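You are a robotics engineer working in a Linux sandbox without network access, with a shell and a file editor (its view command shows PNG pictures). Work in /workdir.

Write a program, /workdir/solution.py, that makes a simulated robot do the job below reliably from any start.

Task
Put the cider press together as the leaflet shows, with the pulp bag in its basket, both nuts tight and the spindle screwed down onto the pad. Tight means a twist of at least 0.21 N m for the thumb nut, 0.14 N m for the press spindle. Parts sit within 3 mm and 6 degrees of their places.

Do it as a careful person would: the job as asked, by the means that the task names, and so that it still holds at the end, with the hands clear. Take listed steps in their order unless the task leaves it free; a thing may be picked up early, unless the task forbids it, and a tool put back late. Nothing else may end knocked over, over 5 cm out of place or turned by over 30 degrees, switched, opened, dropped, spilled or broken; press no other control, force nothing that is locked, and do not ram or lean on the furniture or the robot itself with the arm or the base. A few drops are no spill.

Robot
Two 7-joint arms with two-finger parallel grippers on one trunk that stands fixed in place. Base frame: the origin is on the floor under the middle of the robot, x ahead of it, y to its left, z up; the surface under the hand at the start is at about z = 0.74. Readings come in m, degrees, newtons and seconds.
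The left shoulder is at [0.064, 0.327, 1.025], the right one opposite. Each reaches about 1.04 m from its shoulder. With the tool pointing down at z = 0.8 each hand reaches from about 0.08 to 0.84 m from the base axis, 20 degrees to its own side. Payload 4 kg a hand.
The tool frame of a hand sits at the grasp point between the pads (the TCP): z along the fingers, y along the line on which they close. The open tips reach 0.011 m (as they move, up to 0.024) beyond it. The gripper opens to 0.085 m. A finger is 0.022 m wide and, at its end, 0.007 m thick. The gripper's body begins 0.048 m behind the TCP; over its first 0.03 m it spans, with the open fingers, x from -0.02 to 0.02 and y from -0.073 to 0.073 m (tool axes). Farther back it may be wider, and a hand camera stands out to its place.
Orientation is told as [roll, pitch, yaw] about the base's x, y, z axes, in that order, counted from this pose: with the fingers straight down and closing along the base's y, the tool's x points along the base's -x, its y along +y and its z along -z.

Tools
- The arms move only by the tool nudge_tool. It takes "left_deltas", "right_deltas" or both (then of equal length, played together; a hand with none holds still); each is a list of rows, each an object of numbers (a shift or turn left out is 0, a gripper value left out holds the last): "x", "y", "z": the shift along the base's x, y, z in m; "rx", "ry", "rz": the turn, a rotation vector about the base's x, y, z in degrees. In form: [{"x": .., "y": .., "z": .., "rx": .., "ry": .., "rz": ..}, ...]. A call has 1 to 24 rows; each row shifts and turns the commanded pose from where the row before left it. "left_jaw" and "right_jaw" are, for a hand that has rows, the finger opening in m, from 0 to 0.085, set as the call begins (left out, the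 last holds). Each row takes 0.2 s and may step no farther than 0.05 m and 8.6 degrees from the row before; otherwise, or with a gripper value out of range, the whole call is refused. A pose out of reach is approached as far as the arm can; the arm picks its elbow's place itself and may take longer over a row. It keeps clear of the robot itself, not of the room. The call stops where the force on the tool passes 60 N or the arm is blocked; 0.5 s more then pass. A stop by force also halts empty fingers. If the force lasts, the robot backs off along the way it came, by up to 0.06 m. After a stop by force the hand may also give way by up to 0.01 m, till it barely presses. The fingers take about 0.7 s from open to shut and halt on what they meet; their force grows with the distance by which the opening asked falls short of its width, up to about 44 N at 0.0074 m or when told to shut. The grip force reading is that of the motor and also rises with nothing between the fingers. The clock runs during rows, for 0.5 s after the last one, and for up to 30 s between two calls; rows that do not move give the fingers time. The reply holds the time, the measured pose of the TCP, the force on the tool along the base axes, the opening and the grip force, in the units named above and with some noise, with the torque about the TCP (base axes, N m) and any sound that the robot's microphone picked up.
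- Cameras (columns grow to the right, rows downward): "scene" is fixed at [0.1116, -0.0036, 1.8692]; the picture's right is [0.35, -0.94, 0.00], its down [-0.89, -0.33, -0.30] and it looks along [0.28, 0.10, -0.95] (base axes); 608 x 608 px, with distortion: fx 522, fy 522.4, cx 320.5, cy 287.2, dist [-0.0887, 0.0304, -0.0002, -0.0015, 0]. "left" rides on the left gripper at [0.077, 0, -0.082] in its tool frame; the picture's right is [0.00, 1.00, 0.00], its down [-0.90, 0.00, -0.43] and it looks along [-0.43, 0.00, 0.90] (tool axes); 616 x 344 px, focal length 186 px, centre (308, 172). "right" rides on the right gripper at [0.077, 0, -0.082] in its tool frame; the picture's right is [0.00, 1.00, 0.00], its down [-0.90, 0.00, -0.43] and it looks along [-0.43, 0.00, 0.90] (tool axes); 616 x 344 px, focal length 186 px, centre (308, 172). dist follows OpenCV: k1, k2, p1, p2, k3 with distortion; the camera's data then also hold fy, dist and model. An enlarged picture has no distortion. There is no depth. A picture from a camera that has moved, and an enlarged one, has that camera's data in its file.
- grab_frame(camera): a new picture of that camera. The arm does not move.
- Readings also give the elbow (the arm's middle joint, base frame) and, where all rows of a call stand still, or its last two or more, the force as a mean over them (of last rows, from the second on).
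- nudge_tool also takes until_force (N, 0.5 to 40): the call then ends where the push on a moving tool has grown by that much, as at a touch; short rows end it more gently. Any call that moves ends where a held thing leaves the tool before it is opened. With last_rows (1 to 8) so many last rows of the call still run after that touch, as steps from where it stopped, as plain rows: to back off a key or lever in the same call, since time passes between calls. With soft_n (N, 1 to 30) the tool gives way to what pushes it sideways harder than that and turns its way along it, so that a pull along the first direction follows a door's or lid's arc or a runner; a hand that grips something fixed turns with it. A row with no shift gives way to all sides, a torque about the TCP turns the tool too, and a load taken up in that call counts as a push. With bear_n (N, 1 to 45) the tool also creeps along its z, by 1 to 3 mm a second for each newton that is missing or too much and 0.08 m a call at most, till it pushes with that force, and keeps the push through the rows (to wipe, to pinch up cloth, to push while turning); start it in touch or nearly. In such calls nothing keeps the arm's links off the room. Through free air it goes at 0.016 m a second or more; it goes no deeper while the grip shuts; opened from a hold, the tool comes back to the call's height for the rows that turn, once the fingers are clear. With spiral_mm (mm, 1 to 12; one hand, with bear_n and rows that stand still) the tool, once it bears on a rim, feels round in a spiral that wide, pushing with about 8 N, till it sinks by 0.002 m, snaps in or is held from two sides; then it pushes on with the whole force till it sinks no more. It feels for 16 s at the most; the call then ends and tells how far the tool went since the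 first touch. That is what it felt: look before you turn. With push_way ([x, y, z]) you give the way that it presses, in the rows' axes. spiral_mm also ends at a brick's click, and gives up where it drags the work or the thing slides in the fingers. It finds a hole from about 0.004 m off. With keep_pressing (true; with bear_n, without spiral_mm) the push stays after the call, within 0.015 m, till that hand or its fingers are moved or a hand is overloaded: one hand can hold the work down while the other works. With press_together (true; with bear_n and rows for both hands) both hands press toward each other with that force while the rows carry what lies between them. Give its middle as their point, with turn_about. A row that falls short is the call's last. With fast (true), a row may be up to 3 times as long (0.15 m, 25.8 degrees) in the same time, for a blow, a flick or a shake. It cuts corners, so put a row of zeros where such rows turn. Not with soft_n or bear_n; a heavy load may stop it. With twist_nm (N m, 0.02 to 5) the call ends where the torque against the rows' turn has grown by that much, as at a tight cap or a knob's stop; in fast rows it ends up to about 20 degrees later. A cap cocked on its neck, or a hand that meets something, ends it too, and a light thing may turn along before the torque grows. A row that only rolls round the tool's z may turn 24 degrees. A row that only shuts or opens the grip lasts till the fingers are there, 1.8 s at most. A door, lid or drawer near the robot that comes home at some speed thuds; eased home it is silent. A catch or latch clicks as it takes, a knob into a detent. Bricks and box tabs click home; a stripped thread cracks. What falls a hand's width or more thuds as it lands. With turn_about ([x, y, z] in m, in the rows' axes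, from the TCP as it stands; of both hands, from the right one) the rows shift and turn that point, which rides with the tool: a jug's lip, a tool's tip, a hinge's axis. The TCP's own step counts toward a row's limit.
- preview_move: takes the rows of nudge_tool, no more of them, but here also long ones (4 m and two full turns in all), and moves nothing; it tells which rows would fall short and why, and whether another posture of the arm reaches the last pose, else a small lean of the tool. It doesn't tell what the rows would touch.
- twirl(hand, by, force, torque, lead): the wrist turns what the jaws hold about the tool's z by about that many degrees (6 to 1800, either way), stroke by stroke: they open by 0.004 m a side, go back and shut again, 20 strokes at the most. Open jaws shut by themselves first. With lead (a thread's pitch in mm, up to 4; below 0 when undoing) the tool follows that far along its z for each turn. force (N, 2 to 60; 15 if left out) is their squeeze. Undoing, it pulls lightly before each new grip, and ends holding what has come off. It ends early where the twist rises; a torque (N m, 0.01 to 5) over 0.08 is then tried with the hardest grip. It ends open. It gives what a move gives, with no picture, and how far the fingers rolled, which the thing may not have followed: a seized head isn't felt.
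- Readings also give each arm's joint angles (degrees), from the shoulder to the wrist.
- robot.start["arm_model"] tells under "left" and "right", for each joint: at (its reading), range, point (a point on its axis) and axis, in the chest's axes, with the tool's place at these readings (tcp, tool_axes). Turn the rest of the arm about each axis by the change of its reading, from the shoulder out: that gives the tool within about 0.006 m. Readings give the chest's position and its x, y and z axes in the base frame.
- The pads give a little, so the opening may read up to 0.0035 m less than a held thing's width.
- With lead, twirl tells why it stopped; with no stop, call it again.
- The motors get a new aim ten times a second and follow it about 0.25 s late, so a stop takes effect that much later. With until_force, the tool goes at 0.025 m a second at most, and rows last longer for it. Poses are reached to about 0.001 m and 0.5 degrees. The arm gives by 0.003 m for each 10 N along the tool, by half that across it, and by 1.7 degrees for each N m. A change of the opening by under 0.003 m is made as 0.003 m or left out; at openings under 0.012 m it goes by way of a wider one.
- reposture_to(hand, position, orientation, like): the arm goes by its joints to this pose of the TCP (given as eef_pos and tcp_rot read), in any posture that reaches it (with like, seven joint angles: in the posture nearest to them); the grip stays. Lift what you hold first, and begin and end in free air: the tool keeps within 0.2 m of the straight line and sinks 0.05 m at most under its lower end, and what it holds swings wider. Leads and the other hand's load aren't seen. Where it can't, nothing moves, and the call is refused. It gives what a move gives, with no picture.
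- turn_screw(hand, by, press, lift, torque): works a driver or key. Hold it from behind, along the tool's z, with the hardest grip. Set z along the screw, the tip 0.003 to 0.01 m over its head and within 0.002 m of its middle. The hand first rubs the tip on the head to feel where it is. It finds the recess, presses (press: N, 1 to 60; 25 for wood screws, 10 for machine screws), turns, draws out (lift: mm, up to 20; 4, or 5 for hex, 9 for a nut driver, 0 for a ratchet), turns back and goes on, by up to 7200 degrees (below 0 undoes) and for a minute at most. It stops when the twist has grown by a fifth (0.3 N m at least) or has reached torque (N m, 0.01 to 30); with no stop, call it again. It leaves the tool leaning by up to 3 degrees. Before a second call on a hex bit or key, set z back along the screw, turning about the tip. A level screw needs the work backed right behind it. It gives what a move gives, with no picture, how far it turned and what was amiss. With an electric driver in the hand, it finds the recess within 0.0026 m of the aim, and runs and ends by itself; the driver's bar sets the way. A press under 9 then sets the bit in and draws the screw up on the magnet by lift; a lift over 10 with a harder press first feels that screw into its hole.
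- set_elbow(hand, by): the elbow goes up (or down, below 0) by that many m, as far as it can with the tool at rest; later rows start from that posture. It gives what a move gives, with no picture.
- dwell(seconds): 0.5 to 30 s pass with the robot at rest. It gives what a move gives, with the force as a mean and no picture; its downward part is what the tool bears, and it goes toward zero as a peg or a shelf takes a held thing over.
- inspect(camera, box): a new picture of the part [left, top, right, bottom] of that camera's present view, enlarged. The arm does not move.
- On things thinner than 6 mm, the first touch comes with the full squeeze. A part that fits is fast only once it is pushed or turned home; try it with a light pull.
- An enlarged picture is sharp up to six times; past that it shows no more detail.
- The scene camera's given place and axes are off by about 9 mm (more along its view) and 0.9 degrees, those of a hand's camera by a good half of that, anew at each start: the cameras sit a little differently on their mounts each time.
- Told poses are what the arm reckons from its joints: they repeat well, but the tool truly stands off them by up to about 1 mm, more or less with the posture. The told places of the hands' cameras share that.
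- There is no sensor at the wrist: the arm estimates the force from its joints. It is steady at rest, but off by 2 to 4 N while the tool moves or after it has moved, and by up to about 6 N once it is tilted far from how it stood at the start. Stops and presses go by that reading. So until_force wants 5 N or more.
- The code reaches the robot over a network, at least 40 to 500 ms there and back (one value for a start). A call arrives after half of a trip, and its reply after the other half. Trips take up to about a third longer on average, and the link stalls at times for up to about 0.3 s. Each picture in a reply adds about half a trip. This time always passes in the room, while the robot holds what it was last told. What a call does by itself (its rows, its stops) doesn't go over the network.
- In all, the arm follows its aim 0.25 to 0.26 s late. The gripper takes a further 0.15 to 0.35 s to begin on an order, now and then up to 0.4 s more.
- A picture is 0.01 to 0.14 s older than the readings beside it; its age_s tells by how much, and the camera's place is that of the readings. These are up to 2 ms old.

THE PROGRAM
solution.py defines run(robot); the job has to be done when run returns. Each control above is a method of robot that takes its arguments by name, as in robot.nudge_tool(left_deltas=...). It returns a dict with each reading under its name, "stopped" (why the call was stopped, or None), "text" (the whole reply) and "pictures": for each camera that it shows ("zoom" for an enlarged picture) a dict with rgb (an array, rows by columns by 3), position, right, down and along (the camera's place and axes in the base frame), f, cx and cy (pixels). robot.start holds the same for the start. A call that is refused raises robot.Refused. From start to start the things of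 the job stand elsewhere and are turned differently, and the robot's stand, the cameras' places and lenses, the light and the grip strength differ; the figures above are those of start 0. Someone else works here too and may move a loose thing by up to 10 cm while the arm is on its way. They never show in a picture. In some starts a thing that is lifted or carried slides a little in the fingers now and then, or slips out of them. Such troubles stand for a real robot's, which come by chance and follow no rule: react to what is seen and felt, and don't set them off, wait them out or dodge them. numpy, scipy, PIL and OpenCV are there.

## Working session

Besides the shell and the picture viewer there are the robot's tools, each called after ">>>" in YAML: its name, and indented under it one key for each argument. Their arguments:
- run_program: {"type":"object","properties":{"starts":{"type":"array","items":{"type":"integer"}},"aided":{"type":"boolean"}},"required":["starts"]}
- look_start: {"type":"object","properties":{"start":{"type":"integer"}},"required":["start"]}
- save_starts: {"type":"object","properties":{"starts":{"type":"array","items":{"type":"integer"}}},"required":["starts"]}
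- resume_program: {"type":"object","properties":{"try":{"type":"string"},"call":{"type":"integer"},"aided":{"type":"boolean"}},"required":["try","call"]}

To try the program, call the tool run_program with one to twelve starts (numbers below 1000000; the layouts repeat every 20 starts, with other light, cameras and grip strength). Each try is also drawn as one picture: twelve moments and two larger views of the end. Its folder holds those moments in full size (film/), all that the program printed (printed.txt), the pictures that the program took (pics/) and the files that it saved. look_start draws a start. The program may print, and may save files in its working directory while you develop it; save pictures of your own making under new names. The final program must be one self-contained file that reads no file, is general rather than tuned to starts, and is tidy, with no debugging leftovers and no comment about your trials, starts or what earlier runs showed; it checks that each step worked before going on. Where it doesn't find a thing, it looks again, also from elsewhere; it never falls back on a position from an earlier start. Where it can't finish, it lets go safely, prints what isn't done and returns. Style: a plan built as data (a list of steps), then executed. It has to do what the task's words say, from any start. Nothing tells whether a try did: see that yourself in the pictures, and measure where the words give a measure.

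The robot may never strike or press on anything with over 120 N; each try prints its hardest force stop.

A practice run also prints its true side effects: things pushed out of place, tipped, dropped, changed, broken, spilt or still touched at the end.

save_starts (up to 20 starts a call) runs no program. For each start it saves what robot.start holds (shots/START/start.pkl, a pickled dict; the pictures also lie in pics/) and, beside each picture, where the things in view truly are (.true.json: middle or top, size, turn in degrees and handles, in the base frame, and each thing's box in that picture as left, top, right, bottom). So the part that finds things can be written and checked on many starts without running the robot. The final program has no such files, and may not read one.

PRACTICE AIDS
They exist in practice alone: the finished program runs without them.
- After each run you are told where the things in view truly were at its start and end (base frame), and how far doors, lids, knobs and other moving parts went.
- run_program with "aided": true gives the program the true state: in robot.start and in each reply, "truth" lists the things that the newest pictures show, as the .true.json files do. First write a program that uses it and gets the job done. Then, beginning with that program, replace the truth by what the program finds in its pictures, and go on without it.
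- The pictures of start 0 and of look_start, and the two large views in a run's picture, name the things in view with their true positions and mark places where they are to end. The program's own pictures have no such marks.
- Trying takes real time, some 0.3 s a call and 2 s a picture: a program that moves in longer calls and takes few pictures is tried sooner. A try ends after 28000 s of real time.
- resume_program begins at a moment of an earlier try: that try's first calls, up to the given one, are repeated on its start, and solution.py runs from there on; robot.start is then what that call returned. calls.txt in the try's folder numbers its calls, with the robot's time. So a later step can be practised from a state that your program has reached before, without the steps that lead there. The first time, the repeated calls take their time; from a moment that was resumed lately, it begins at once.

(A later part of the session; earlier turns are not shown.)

```bash
cd /workdir && ls && wc -l src/*
```

```text
L
S
body.py
build.py
calib_sift.py
dbg.py
dev.py
ed.py
explib.py
explib2.py
mont.py
pics
py
runs
shots
show.py
solution.py
src
start0
tmp
  145 src/a_geom.py
  217 src/b_parts.py
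  229 src/c_view.py
  235 src/d_find.py
  299 src/e_arm.py
  543 src/f_work.py
   43 src/g_plan.py
   10 src/z_main.py
 1721 total
```

```bash
cd /workdir && cat src/a_geom.py src/b_parts.py src/c_view.py
```

```text
import contextlib
import copy
import dataclasses
import functools
import itertools
import math

import cv2
import numpy as np
from scipy.ndimage import maximum_filter1d
from scipy.spatial.transform import Rotation

# ---------------------------------------------------------------- geometry

TABLE = 0.74
UP = np.array([0.0, 0.0, 1.0])
TOOL_DOWN = np.diag([-1.0, 1.0, -1.0])


def turn(vector):
    """Rotation matrix of a rotation vector in degrees."""
    return Rotation.from_rotvec(np.asarray(vector, float), degrees=True).as_matrix()


def rotvec(matrix):
    return Rotation.from_matrix(matrix).as_rotvec(degrees=True)


def wrap(angle, period=360.0):
    return (angle + period / 2) % period - period / 2


def unit(vector):
    return vector / np.linalg.norm(vector, axis=-1, keepdims=True).clip(1e-12)


def frame(position=(0, 0, 0), rotation=None, yaw=0.0):
    """A pose as a 4 x 4 matrix."""
    pose = np.eye(4)
    pose[:3, :3] = turn([0, 0, yaw]) @ (np.eye(3) if rotation is None else rotation)
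    pose[:3, 3] = position
    return pose


def inverse(pose):
    return frame(-pose[:3, :3].T @ pose[:3, 3], pose[:3, :3].T)


def apply(pose, points):
    return np.asarray(points, float) @ pose[:3, :3].T + pose[:3, 3]


def shifted(pose, shift):
    return frame(pose[:3, 3] + shift, pose[:3, :3])


def raised(pose, height):
    return shifted(pose, UP * height)


def at_height(pose, z):
    return raised(pose, z - pose[2, 3])


def yaw_of(pose):
    """Heading of the pose's y axis, counted from the base's y."""
    return math.degrees(math.atan2(-pose[0, 1], pose[1, 1]))


def lean_of(pose):
    """Angle between the pose's z axis and the vertical line."""
    return math.degrees(math.acos(min(1.0, abs(pose[2, 2]))))


def apart(a, b):
    """Level distance between two poses."""
    return float(np.linalg.norm(a[:2, 3] - b[:2, 3]))


def lathe(profile, sides=32, at=(0, 0), flats=False):
    """Faces of a turned shape; the profile (radius, z in mm) runs anticlockwise."""
    angles = np.arange(sides + 1) * 2 * math.pi / sides
    grow = 1 / math.cos(math.pi / sides) if flats else 1.0
    rings = [np.c_[at[0] + grow * r * np.cos(angles), at[1] + grow * r * np.sin(angles),
                   np.full(sides + 1, z)] / 1000 for r, z in profile]
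    return [np.array([a[k], a[k + 1], b[k + 1], b[k]])
            for a, b in zip(rings, rings[1:]) for k in range(sides)]


def rod(radius, low, high, sides=20, at=(0, 0)):
    return lathe([(0, low), (radius, low), (radius, high), (0, high)], sides, at)


def prism(outline, low, high):
    """Faces of an upright prism on a convex anticlockwise outline (mm)."""
    bottom, top = (np.c_[np.array(outline, float), np.full(len(outline), z)] / 1000 for z in (low, high))
    walls = [np.array([bottom[k - 1], bottom[k], top[k], top[k - 1]]) for k in range(len(outline))]
    return walls + [top, bottom[::-1]]


def box(x, y, z):
    return prism([(x[0], y[0]), (x[1], y[0]), (x[1], y[1]), (x[0], y[1])], *z)


def moved(faces, pose):
    return [apply(pose, face) for face in faces]


class Shape:
    """A mesh: its triangles hide things, its creases and outlines are matched to pictures."""

    def __init__(self, faces, blank=(), lines=(), behind_fingers=True):
        self.behind_fingers = behind_fingers
        edges, triangles = {}, []
        for face, traced in [(f, True) for f in faces] + [(f, False) for f in blank]:
            normal = np.cross(face - face[0], np.roll(face, -1, 0) - face[0]).sum(0)
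            if np.linalg.norm(normal) < 1e-10:
                continue
            triangles += [face[[0, k, k + 1]] for k in range(1, len(face) - 1)]
            keys = [tuple(np.rint(p * 1e5).astype(int)) for p in face]
            for a, b in zip(keys, keys[1:] + keys[:1]):
                if traced and a != b:
                    edges.setdefault((min(a, b), max(a, b)), []).append(unit(normal))
        self.triangles = np.array(triangles)
        ends = [np.array(key) / 1e5 for key in edges] + [np.array(line) for line, _ in lines]
        normals = [(n[0], n[-1]) for n in edges.values()] + [(n, n) for _, n in lines]
        self.ends = np.array(ends).reshape(-1, 2, 3)
        self.normals = np.array(normals, float).reshape(-1, 2, 3)
        self.crease = (self.normals[:, 0] * self.normals[:, 1]).sum(1) < 0.8
        self.crease |= np.array([len(n) == 1 for n in edges.values()] + [True] * len(lines), bool)
        points = self.triangles.reshape(-1, 3)
        self.low, self.high = points.min(0), points.max(0)

    def dots(self, spacing):
        """Points all over the surface."""
        count = math.ceil(np.linalg.norm(self.triangles - np.roll(self.triangles, 1, 1), axis=2).max() / spacing)
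        shares = np.array([(a, b, count - a - b) for a in range(count + 1) for b in range(count + 1 - a)]) / count
        points = np.einsum("sk,tki->sti", shares, self.triangles).reshape(-1, 3)
        points = np.concatenate([self.triangles.reshape(-1, 3), points])
        return points[np.unique(np.floor(points / spacing), axis=0, return_index=True)[1]]

    def corners(self):
        return np.array([[x, y, z] for x in (self.low[0], self.high[0])
                         for y in (self.low[1], self.high[1]) for z in (self.low[2], self.high[2])])

# ---------------------------------------------------------------- the parts (mm, z from the underside)

def loop(points, normal=UP):
    """Lines drawn round a flat outline."""
    points = np.asarray(points, float) / 1000
    return [((points[k - 1], points[k]), normal) for k in range(len(points))]


def circle(radius, z, at=(0, 0), sides=24):
    angles = np.arange(sides) * 2 * math.pi / sides
    return loop(np.c_[at[0] + radius * np.cos(angles), at[1] + radius * np.sin(angles), np.full(sides, z)])


def rectangle(x, y, z):
    return loop([(x[0], y[0], z), (x[1], y[0], z), (x[1], y[1], z), (x[0], y[1], z)])


def base_shape(floor=36, rim=50, boss=42, post=118.3, shoulder=157, arm=29, outer=92, inner=88, flat=43.2):
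    wall = [f for f in lathe([(outer - 3, floor), (outer, rim), (inner, rim), (inner - 4, floor)], 24)]
    wall = [f for f in wall if not (f[:, 1].mean() < 0 and abs(f[:, 0].mean()) < 0.015)]
    faces = lathe([(flat + 1.3, boss - 3), (flat, boss), (0, boss)], 8, flats=True)
    lines = []
    blank = wall + rod(outer - 3, floor - 6, floor, 24) + box((-15, 15), (-114, -85), (floor - 4, rim - 0.5))
    for radius in (outer, inner):
        lines += [line for line in circle(radius, rim) if line[0][0][1] + line[0][1][1] > -0.172]
    for side in (-1, 1):
        at = (side * post, 0)
        faces += lathe([(7, arm), (7, shoulder), (4, shoulder), (4, 181), (3, 182), (0, 182)], 16, at)
        blank += box(sorted((side * 85, side * 134)), (-15, 15), (arm - 8, arm))
        corners = [(side * 96, -15, arm), (side * 134, -15, arm), (side * 134, 15, arm), (side * 96, 15, arm)]
        lines += loop(corners)[1:] + loop([(side * 14.5, -92, rim), (side * 14.5, -114, rim)])[1:]
    return Shape(faces, blank, lines)


def ring_shape():
    lines = []
    for k in range(8):
        place = frame(yaw=22.5 + 45 * k)
        lines += [(apply(place, line), n) for line, n in rectangle((48, 60), (-18, 18), 24)]
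    return Shape(lathe([(45.5, 0), (62.5, 0), (62.5, 24), (45.5, 24), (45.5, 0)], 8, flats=True), lines=lines)


def hoop_shape(lip=49.6, outer=62.5, top=21, under=18, skirt=65.5, waist=6):
    seen = lathe([(skirt, 0), (outer, waist), (outer, top), (lip, top), (lip, under)], 8, flats=True)
    return Shape(seen, lathe([(lip, under), (59.5, under), (59.5, waist), (skirt, 0)], 8, flats=True))


def stave_shape(bevel=0.85, run=1.3):
    body = [(16.5 - bevel, 4.5 - bevel, 0), (16.5, 4.5, run), (16.5, 4.5, 92 - run), (16.5 - bevel, 4.5 - bevel, 92)]
    rings = [np.array([(-x, -y, z), (x, -y, z), (x, y, z), (-x, y, z)]) / 1000 for x, y, z in body]
    walls = [np.array([a[k - 1], a[k], b[k], b[k - 1]]) for a, b in zip(rings, rings[1:]) for k in range(4)]
    return Shape(walls + [rings[-1], rings[0][::-1]])


def bag_shape(body=40.3, shoulder=60, neck=7, top=63, crown=10.8):
    return Shape(lathe([(body - 3, 0), (body, 8), (body, shoulder - 6), (body - 7, shoulder + 3)], 24)
                 + lathe([(neck, top + 8), (crown, 88), (0, 88)], 16),
                 lathe([(body - 7, shoulder + 3), (neck, top), (neck, top + 8)], 24))


def beam_shape(waist=30, end=12, hole=118.3, bush=13, bore=6.3):
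    half = [(waist, -17), (134, -end), (134, end), (waist, 17)]
    lines = circle(bush, 16) + circle(bore, 16) + circle(4.7, 16, (hole, 0)) + circle(4.7, 16, (-hole, 0))
    return Shape(prism(half + [(-x, -y) for x, y in half], 0, 16), lines=lines)


def spindle_shape(shaft=5.8, neck=64, top=85, head=12.3, bar=75, thick=4, half=40):
    across = frame([0, 0, bar / 1000], turn([0, 90, 0]))
    return Shape(lathe([(0, 0), (shaft - 1, 0), (shaft, 1), (shaft, neck), (head, neck), (head, top - 1),
                        (head - 1, top), (0, top)], 20) + moved(rod(thick, -half, half, 14), across))


def rack_shape(top=27, half=135.5, near=-47, far=92, hole=72):
    return Shape(box((-half, half), (near, far), (0, top)), lines=rectangle((-6.6, 6.6), (hole - 6.6, hole + 6.6), top))


def pad_shape():
    return Shape(lathe([(0, 0), (16, 0), (16, 6.7), (22, 6.7), (22, 15.6), (0, 15.6)]), lines=circle(7.4, 15.6))


def plate_shape():
    return Shape(lathe([(16.8, 0), (45.5, 0), (46.5, 1), (46.5, 12), (25.2, 12), (25.2, 30.2), (16.8, 30.2), (16.8, 0)]))


def nut_shape():
    return Shape(lathe([(4.4, 4.2), (14.7, 4.2), (14.7, 14), (4.4, 14), (4.4, 4.2)], 24), rod(8, 0, 4.2, 12))


def leaflet_shape():
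    slope = frame(rotation=turn([0, -60, 0]))
    rules = [((8, y, 0), (272, y, 0)) for y in range(-200, 201, 100)]
    rules += [((x, -200, 0), (x, 200, 0)) for x in range(96, 273, 88)]
    lines = [line for line, _ in rectangle((0, 320), (-210, 210), 0)[1:]] + list(np.array(rules) / 1000)
    strips = [face for x in range(0, 320, 10) for face in box((x, x + 10), (-210, 210), (-1, 0))[4:5]]
    return Shape([], moved(strips, slope), [(apply(slope, line), slope[:3, 2]) for line in lines])


def apple_shape(extra=0):
    return Shape(lathe([(0, 0), (25, 3), (39, 22), (41, 42), (35, 63 + extra), (18, 76 + extra), (0, 80 + extra)], 16))


def studs_shape(places, low, top):
    return Shape([face for at in places for face in lathe([(4, low), (4, top - 1), (3, top), (0, top)], 16, at)])


def reach_of_tips(opening):
    """How far the finger tips stand beyond the TCP at this opening."""
    return math.sqrt(0.0575 ** 2 - (opening / 2 - 0.0055) ** 2) - 0.0332


def pads_shape(opening, half=11, thick=7.2, short=1.5, length=37.5, inner=0):
    gap, tip = 500 * opening + inner, 1000 * reach_of_tips(opening)
    return Shape([face for y in ((gap, gap + thick), (-gap - thick, -gap))
                  for face in box((-half, half), y, (tip - length, tip - short))], behind_fingers=False)


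@functools.lru_cache(None)
def fingers(opening):
    """The gripper in its own frame, a little larger than it is."""
    gap, tip = 500 * opening, 1000 * reach_of_tips(opening)
    faces = box((-22, 22), (-40, 40), (-120, -48))
    for side in (-1, 1):
        for x, y, z in (((-12, 12), (gap - 0.7, gap + 8.5), (tip - 39, tip)),
                        ((-9, 9), (gap + 6, gap + 16), (tip - 45, tip - 4)),
                        ((-21, 21), (gap, gap + 22), (tip - 60, tip - 36)),
                        ((-21, 21), (gap, 75), (-80, tip - 52))):
            faces += box(x, sorted((side * y[0], side * y[1])), z)
    return Shape([], faces)


@functools.lru_cache(None)
def hand_dots(opening):
    """Points on the fingers' ends, and on the rest of the hand with its camera and wrist."""
    gap, tip = 500 * opening, 1000 * reach_of_tips(opening)
    ends, rest = [], box((-21, 21), (-42, 42), (-78, -48)) + rod(46, -300, -78, 12) + box((40, 112), (-24, 24), (-125, -68))
    for side in (-1, 1):
        for faces, x, y, z in ((ends, 11, (gap, gap + 7.5), (tip - 38, tip)),
                               (ends, 8, (gap + 7, gap + 13), (tip - 38, tip - 9)),
                               (rest, 20, (gap, gap + 22), (tip - 55, tip - 38)),
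                               (rest, 20, (gap, gap + 32), (tip - 70, tip - 47)),
                               (rest, 20, (gap, 62 + gap / 4), (-95, tip - 70))):
            faces += box((-x, x), sorted((side * y[0], side * y[1])), z)
    return Shape([], ends).dots(0.004), Shape([], rest).dots(0.012)


@dataclasses.dataclass
class Grip:
    """A way to take a thing between the fingers (mm, in the thing's frame)."""
    point: tuple
    across: tuple                       # the line on which the fingers close
    width: float
    opening: float                      # on the way to it and from it
    depth: float                        # how far the fingers reach down past the point
    pitches: tuple = (0, 8, -8, 16, -16, 24, -24)


@dataclasses.dataclass(eq=False)
class Kind:
    """A sort of thing: what it looks like, how it may lie on the table and how it is taken."""
    name: str
    shape: Shape
    period: float                       # the turn after which it looks the same; 0 if it is round
    cues: tuple                         # weights of paint and of edges in the search for it
    paint: tuple = None                 # hue, its spread and the saturation; None for dark grey
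    painted: Shape = None               # the portion that has the paint, if it is not the whole
    grips: tuple = ()
    rests: tuple = (np.eye(4),)         # upright first, then the ways in which it may lie
    lying_grips: tuple = ()
    play: tuple = (1.5, 0.3, 2, 0, 0, 0)    # how it may shift (mm) and turn (degrees) between the fingers
    sought: Shape = None                # the portion by which it is sought, if it is not the whole

    def dots(self):
        return self.shape.dots(0.012)

    def turns(self):
        """The turns about its axis that leave it the same."""
        return [frame(yaw=yaw) for yaw in np.arange(0, 360, self.period or 15)]


X_AXIS, Y_AXIS, Z_AXIS = np.eye(3)
GREEN = (148, 42, 0.26)
LOOSE = (1, 0.5, 2, 1, 2, 0.5)
FLAT = turn([0, 0, 22.5]) @ X_AXIS      # the direction of an octagon's first flat
TILTS = (45, -45, 52, -52, 38, -38, 58, -58)
POCKETS = Shape([face for k in range(8) for face in moved(box((49, 59), (-17, 17), (0, 24)), frame(yaw=22.5 + 45 * k))])

BASE = Kind("press base", base_shape(), 360, (0.75, 0.75), GREEN)
RACK = Kind("rack", rack_shape(), 360, (0.7, 0.7), (10, 15, 0.35))
LEAFLET = Kind("leaflet", leaflet_shape(), 360, (0, 1.7), sought=Shape(box((0, 5), (-210, 210), (0, 4))))
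APPLE = Kind("apple", apple_shape(50), 0, (1.5, 0), (28, 30, 0.5), sought=apple_shape())
RING = Kind("pocket ring", ring_shape(), 45, (2, 1), None, POCKETS,
            [Grip(54 * FLAT + 24 * UP, FLAT, 17, 32, 15.5)], play=LOOSE)
STAVE = Kind("stave", stave_shape(), 180, (0.8, 0.8), (38, 12, 0.35), None,
             [Grip((0, 0, 92), Y_AXIS, 9, 22, 28)],
             (np.eye(4), frame([0, 0.046, 0.0045], turn([90, 0, 0]))),
             [Grip((0, 0, 70), X_AXIS, 33, 48, 10, TILTS), Grip((0, 0, 46), X_AXIS, 33, 48, 10)], (0, 0.3, 2, 0, 0, 0))
HOOP = Kind("top hoop", hoop_shape(), 45, (0, 2), None, None,
            [Grip(56 * FLAT + 21 * UP, FLAT, 13, 28, 11)], play=LOOSE)
BAG = Kind("pulp bag", bag_shape(), 0, (1, 1), (39, 12, 0.16), None,
           [Grip((0, 0, 88), Y_AXIS, 20, 38, 20)])
PLATE = Kind("pressing plate", plate_shape(), 0, (0.67, 0.67), (28, 9, 0.33), None,
             [Grip((0, 0, 30), Y_AXIS, 50, 62, 15.5)])
PAD = Kind("pressure pad", pad_shape(), 0, (0.62, 0.62), GREEN, None,
           [Grip((0, 0, 16), Y_AXIS, 44, 58, 7.5)])
BEAM = Kind("cross beam", beam_shape(), 180, (0.67, 0.67), GREEN, None,
            [Grip((0, 0, 16), Y_AXIS, 34, 50, 14)], play=LOOSE)
NUT = Kind("thumb nut", nut_shape(), 0, (0.52, 0.52), (50, 12, 0.6), None,
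           [Grip((0, 0, 14), Y_AXIS, 28.6, 44, 12)])
SPINDLE = Kind("spindle", spindle_shape(), 180, (1, 1), GREEN, Shape(rod(12.3, 64, 85)),
               [Grip((0, 0, 85), turn([0, 0, 29]) @ Y_AXIS, 24.6, 42, 17)],
               (np.eye(4), frame([0, 0.074, 0.0056], turn([84.1, 0, 0]))),
               [Grip((0, 0, 32), X_AXIS, 11.6, 24, 10, TILTS)]
               + [Grip((0, 0, z), X_AXIS, 11.6, 22, 10) for z in (48, 30, 14)]
               + [Grip((x, 0, 75), Z_AXIS, 8, 20, 10) for x in (28, -28)], (1, 0.5, 2, 1, 2, 3))

RACK_SLOTS = [frame([x, y, 0.006]) for y in (-0.0225, 0.0225) for x in (-0.099, -0.033, 0.033, 0.099)]
# ---------------------------------------------------------------- pictures

MOUNT = frame([0.077, 0, -0.081], unit(np.array([[0, 1, 0], [-0.9026, 0, -0.4304], [-0.4304, 0, 0.9026]])).T)
FOCAL, FULL_VIEW = 185.5, np.array([616, 344])


class View:
    """A picture of a hand camera; `mount` is that camera's shared correction."""

    def __init__(self, picture, mount, opening, load=()):
        self.rgb = picture["rgb"]
        self.f, self.centre = picture["f"], np.array([picture["cx"], picture["cy"]]) - 0.5
        axes = np.array([picture["right"], picture["down"], picture["along"]]).T
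        self.told = frame(picture["position"], Rotation.from_matrix(axes).as_matrix())
        self.tool = self.told @ inverse(MOUNT)
        self.mount, self.opening = mount, opening
        self.hand = [(fingers(round(opening, 3)), self.tool)] + [(shape, self.tool @ hold) for shape, hold in load]
        self.size = np.array(self.rgb.shape[1::-1])
        light = np.log(cv2.GaussianBlur(self.rgb.astype(np.float32), (0, 0), 0.9) + 14)
        grey = light.mean(2, keepdims=True)
        channels = np.concatenate([grey, 1.6 * (light - grey)], 2)
        self.channels = channels - np.median(channels[grey[..., 0] >= np.median(grey)], 0)
        self.slopes = [[cv2.Sobel(channels, cv2.CV_32F, dx, 1 - dx, ksize=3, scale=1 / 8) for dx in (1, 0)]]
        self.grain = float(np.median(np.linalg.norm(self.slopes[0][0][::3, ::3], axis=2)))

    @property
    def pose(self):
        return self.told @ self.mount

    def shared_with(self, other):
        """This view with only the edges that another has too: those of what rides with the hand."""
        view = copy.copy(self)
        view.slopes = self.slopes + other.slopes
        return view

    def free(self, solids, z):
        """A mask of the pixels at which neither the hand nor these solids hide a level."""
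        mask = np.ones(self.rgb.shape[:2], np.uint8)
        triangles = np.concatenate([apply(pose, shape.triangles) for shape, pose in [*self.hand, *solids]])
        pixels, depth = self.project(triangles[triangles[..., 2].min(1) > z])
        for corners in pixels[(depth > 0.005).all(1)]:
            cv2.fillConvexPoly(mask, np.rint(corners).astype(np.int32), 0)
        return mask

    def project(self, points):
        """Pixels and depths of points."""
        local = apply(inverse(self.pose), points)
        depth = local[..., 2]
        return local[..., :2] / depth.clip(1e-3)[..., None] * self.f + self.centre, depth

    def on_level(self, pixels, z):
        """Where the rays of pixels meet a level plane."""
        pixels = np.asarray(pixels, float)
        rays = np.concatenate([(pixels - self.centre) / self.f, np.ones_like(pixels[..., :1])], -1)
        rays = rays @ self.pose[:3, :3].T
        return self.pose[:3, 3] + rays * ((z - self.pose[2, 3]) / rays[..., 2].clip(None, -1e-3))[..., None]

    def inside(self, pixels, margin=3):
        return ((pixels >= margin) & (pixels <= self.size - 1 - margin)).all(-1)

    def contrast(self, pixels, normals, steps):
        """Strength of the picture's edges across the normals, at steps (px) along them."""
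        tangents = normals[:, ::-1] * [1, -1]
        rows = [np.float32((pixels + side * tangents)[:, None] + normals[:, None] * steps[None, :, None])
                for side in (-1.5, 0, 1.5)]
        totals = [sum(cv2.remap(slopes[axis], where, None, cv2.INTER_LINEAR) * normals[:, None, None, axis]
                      for where in rows for axis in (0, 1)) for slopes in self.slopes]
        return np.linalg.norm(totals, axis=3).min(0) / 3

    def hidden(self, points, triangles):
        """Which points lie behind one of the triangles."""
        camera = self.pose[:3, 3]
        a, b, c = (triangles[:, k] - camera for k in range(3))
        volume = (np.cross(a, b) * c).sum(1)
        pixels, depth = self.project(triangles)
        off = ((pixels < 0).all(1) | (pixels > self.size).all(1)).any(1) & (depth > 0).all(1)
        keep = (volume < -1e-13) & ~off & (depth > 0).any(1)
        a, b, c, volume = a[keep], b[keep], c[keep], volume[keep, None]
        rays = (points - camera).astype(np.float32)
        u, v, w = (rays @ (np.cross(p, q) / volume).T.astype(np.float32) for p, q in ((b, c), (c, a), (a, b)))
        beyond = 1 + 0.0008 / np.linalg.norm(rays, axis=1, keepdims=True)
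        return ((u >= 0) & (v >= 0) & (w >= 0) & (u + v + w > beyond)).any(1)

    def outline(self, shape, pose, blockers=(), most=500):
        """Points on the shape's edges that this picture shows, and their directions (shape's frame)."""
        camera = apply(inverse(pose), self.pose[:3, 3])
        facing = np.einsum("eki,ei->ek", shape.normals, camera - shape.ends.mean(1)) > 0
        ends = shape.ends[(shape.crease & facing.any(1)) | (facing[:, 0] != facing[:, 1])]
        pixels, depth = self.project(apply(pose, ends))
        lengths = np.linalg.norm(np.diff(pixels.clip(-200, self.size + 200), axis=1)[:, 0], axis=1)
        lengths *= (depth > 0.02).all(1)
        if lengths.sum() < 10:
            return np.zeros((0, 3)), np.zeros((0, 3))
        total = np.cumsum(lengths)
        marks = np.arange(1.0, total[-1], max(2.0, total[-1] / (2 * most)))
        index = np.searchsorted(total, marks)
        along = ends[index, 1] - ends[index, 0]
        points = ends[index, 1] - along * ((total[index] - marks) / lengths[index])[:, None]
        seen = self.inside(self.project(apply(pose, points))[0])
        points, along = points[seen], along[seen]
        solids = [(shape, pose), *blockers]
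        if shape.behind_fingers:
            solids += [(s, p) for s, p in self.hand if s is not shape]
        seen = ~self.hidden(apply(pose, points), np.concatenate([apply(p, s.triangles) for s, p in solids]))
        return points[seen], unit(along[seen])


class Trace:
    """The edges that a picture has across a shape's outline."""

    def __init__(self, view, outline, pose, axes, reach):
        points, along = apply(pose, outline[0]), outline[1] @ pose[:3, :3].T
        camera = view.pose
        self.pixels, depth = view.project(points)
        normals = unit(view.project(points + 1e-4 * along)[0] - self.pixels)[:, ::-1] * [1, -1]
        local = apply(inverse(camera), points)
        pull = np.c_[normals, -(normals * local[:, :2]).sum(1) / depth] * (view.f / depth)[:, None]
        world = pull @ camera[:3, :3].T
        self.by_pose = np.c_[world @ axes[:3, :3] / 1000, np.radians(np.cross(points - axes[:3, 3], world) @ axes[:3, :3])]
        self.by_mount = -np.c_[pull / 1000, np.radians(np.cross(local, pull))]
        self.steps = np.arange(-reach - 1, reach + 2.0)
        strength = view.contrast(self.pixels, normals, self.steps)
        left, middle, right = strength[:, :-2], strength[:, 1:-1], strength[:, 2:]
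        floor = 0.008 + 2.5 * view.grain
        self.peaks = ((middle > left) & (middle >= right)) * middle ** 2 / (middle ** 2 + floor ** 2)
        self.places = self.steps[1:-1] + (0.5 * (right - left) / (2 * middle - left - right).clip(1e-9)).clip(-0.5, 0.5)

    def nearest(self, width):
        """Offset of the likeliest edge at each point, and how well it matches."""
        match = self.peaks * np.exp(-0.5 * (self.places / width) ** 2)
        rows, best = np.arange(len(match)), match.argmax(1)
        return self.places[rows, best], match[rows, best]

    def votes(self, moves, width):
        """How well the edges match after each of these small moves."""
        span = self.peaks.shape[1]
        offsets = np.arange(span) - span // 2
        spread = np.zeros_like(self.peaks)
        for shift in range(-math.ceil(2 * width), math.ceil(2 * width) + 1):
            gap = np.roll(self.places, shift, 1) - offsets
            spread = np.maximum(spread, np.roll(self.peaks, shift, 1) * np.exp(-0.5 * (gap / width) ** 2))
        index = np.rint(self.by_pose @ moves.T).astype(int).clip(-(span // 2), span // 2) + span // 2
        return np.take_along_axis(spread, index, 1).sum(0)


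def nudged(pose, axes, move):
    """The pose after a shift (mm) along these axes and a turn (degrees) about them."""
    return axes @ frame(move[:3] / 1000, turn(move[3:])) @ inverse(axes) @ pose


def sweep(shape, pose, views, span, axes=None, blockers=()):
    """The pose within the span (mm, degrees) whose outline lies on most edges."""
    span = np.array(span, float)
    axes = frame(pose[:3, 3]) if axes is None else axes
    for _ in range(2):
        outlines = [(v, v.outline(shape, pose, blockers, 250)) for v in views]
        outlines = [(v, o) for v, o in outlines if len(o[0])]
        if not outlines:
            break
        rates = np.abs(np.concatenate([Trace(v, o, pose, axes, 1).by_pose for v, o in outlines]))
        rates = np.percentile(rates, 85, axis=0)
        width = 1.5
        while np.prod(2 * np.ceil(span * rates / width) + 1) > 6000:
            width *= 1.15
        counts = np.ceil(span * rates / width).astype(int)
        grids = [np.linspace(-s, s, 2 * n + 1) if n else [0.0] for s, n in zip(span, counts)]
        moves = np.stack(np.meshgrid(*grids), -1).reshape(-1, 6)
        reach = math.ceil(np.linalg.norm(span * rates) + 2 * width)
        votes = sum(Trace(v, o, pose, axes, reach).votes(moves, 0.8 * width) for v, o in outlines)
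        pose = nudged(pose, axes, moves[votes.argmax()])
        span = np.minimum(span, np.maximum(0.3 * span, 2 * span / counts.clip(1)))
    return pose


def fit(shape, pose, views, doubt, axes=None, blockers=(), pad_views=(), widths=(4, 3, 2, 1.5, 1.2, 1.2)):
    """Lay a shape's outline on the pictures' edges; gives its pose and the share of the outline that matches.

    doubt holds how far each shift (mm) and turn (degrees) is expected to be off. With pictures of the
    finger pads the views' common mount is corrected as well.
    """
    doubt = np.r_[doubt, np.array([3, 3, 3, 0.5, 0.5, 0.5]) * bool(pad_views)]
    axes = frame(pose[:3, 3]) if axes is None else axes
    pads = [(v, v.outline(pads_shape(v.opening), v.tool)) for v in pad_views]
    gone, share = np.zeros(12), 0.0
    for count, width in enumerate(widths):
        if count % 3 == 0:
            outlines = [(v, v.outline(shape, pose, blockers)) for v in views]
        traces = [Trace(v, o, pose, axes, math.ceil(3 * width)) for v, o in outlines if len(o[0])]
        if sum(len(t.pixels) for t in traces) < 12:
            return pose, 0.0
        for view, outline in pads:
            traces.append(Trace(view, outline, view.tool, axes, math.ceil(3 * width)))
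            traces[-1].by_pose *= 0
        offsets, matches = np.concatenate([t.nearest(width) for t in traces], 1)
        rates = np.concatenate([np.c_[t.by_pose, t.by_mount] for t in traces]) * doubt
        weighted = rates.T * (matches / (4 * width ** 2))
        step = np.linalg.solve(weighted @ rates + np.eye(12), weighted @ offsets - gone)
        gone += step
        pose, share = nudged(pose, axes, (step * doubt)[:6]), float(matches.mean())
        if pad_views:
            views[0].mount[:] = views[0].mount @ nudged(np.eye(4), np.eye(4), (step * doubt)[6:])
    return pose, share


def mount_by_pads(views):
    """Shift the camera's mount so that the finger pads, at several openings, are seen where they are."""
    found = []
    for view, depth in itertools.product(views, range(-20, 21, 4)):
        shape, axes = pads_shape(view.opening), frame(view.tool[:3, 3], view.pose[:3, :3])
        seen = sweep(shape, shifted(view.tool, axes[:3, 2] * depth / 1000), [view], (18, 18, 3, 0, 0, 0), axes)
        change = inverse(view.tool) @ fit(shape, seen, [view], (2, 2, 2, 0.5, 0.5, 0.5), axes)[0]
        shares = [fit(pads_shape(v.opening), v.tool @ change, [v], (0.3, 0.3, 0.3, 0, 0, 0), widths=(1.5, 1.2))[1]
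                  for v in views]
        found.append((sum(shares), change[:3, 3]))
    views[0].mount[:3, 3] -= max(found, key=lambda guess: guess[0])[1] @ MOUNT[:3, :3]


def mount_by_turns(views, poses):
    """Turn the camera's mount about the TCP so that a thing's poses, as seen from several sides, agree; gives that pose."""
    rates, places = [], []
    for view, pose in zip(views, poses):
        ray = pose[:3, 3] + 0.05 * UP - view.pose[:3, 3]
        moves = np.radians(np.cross(view.tool[:3, :3].T[:2], pose[:3, 3] + 0.05 * UP - view.tool[:3, 3]))
        rates.append(np.c_[np.eye(2), -(moves - np.outer(moves[:, 2] / ray[2], ray))[:, :2].T])
        places.append(pose[:2, 3])
    rates = np.concatenate([*rates, np.eye(4)[2:] * 0.0005])
    x, y, *tilt = np.linalg.lstsq(rates, np.concatenate([*places, [0, 0]]), rcond=None)[0]
    views[0].mount[:] = inverse(MOUNT) @ frame(rotation=turn([*tilt, 0])) @ MOUNT @ views[0].mount
    return frame([x, y, TABLE], poses[0][:3, :3])
```

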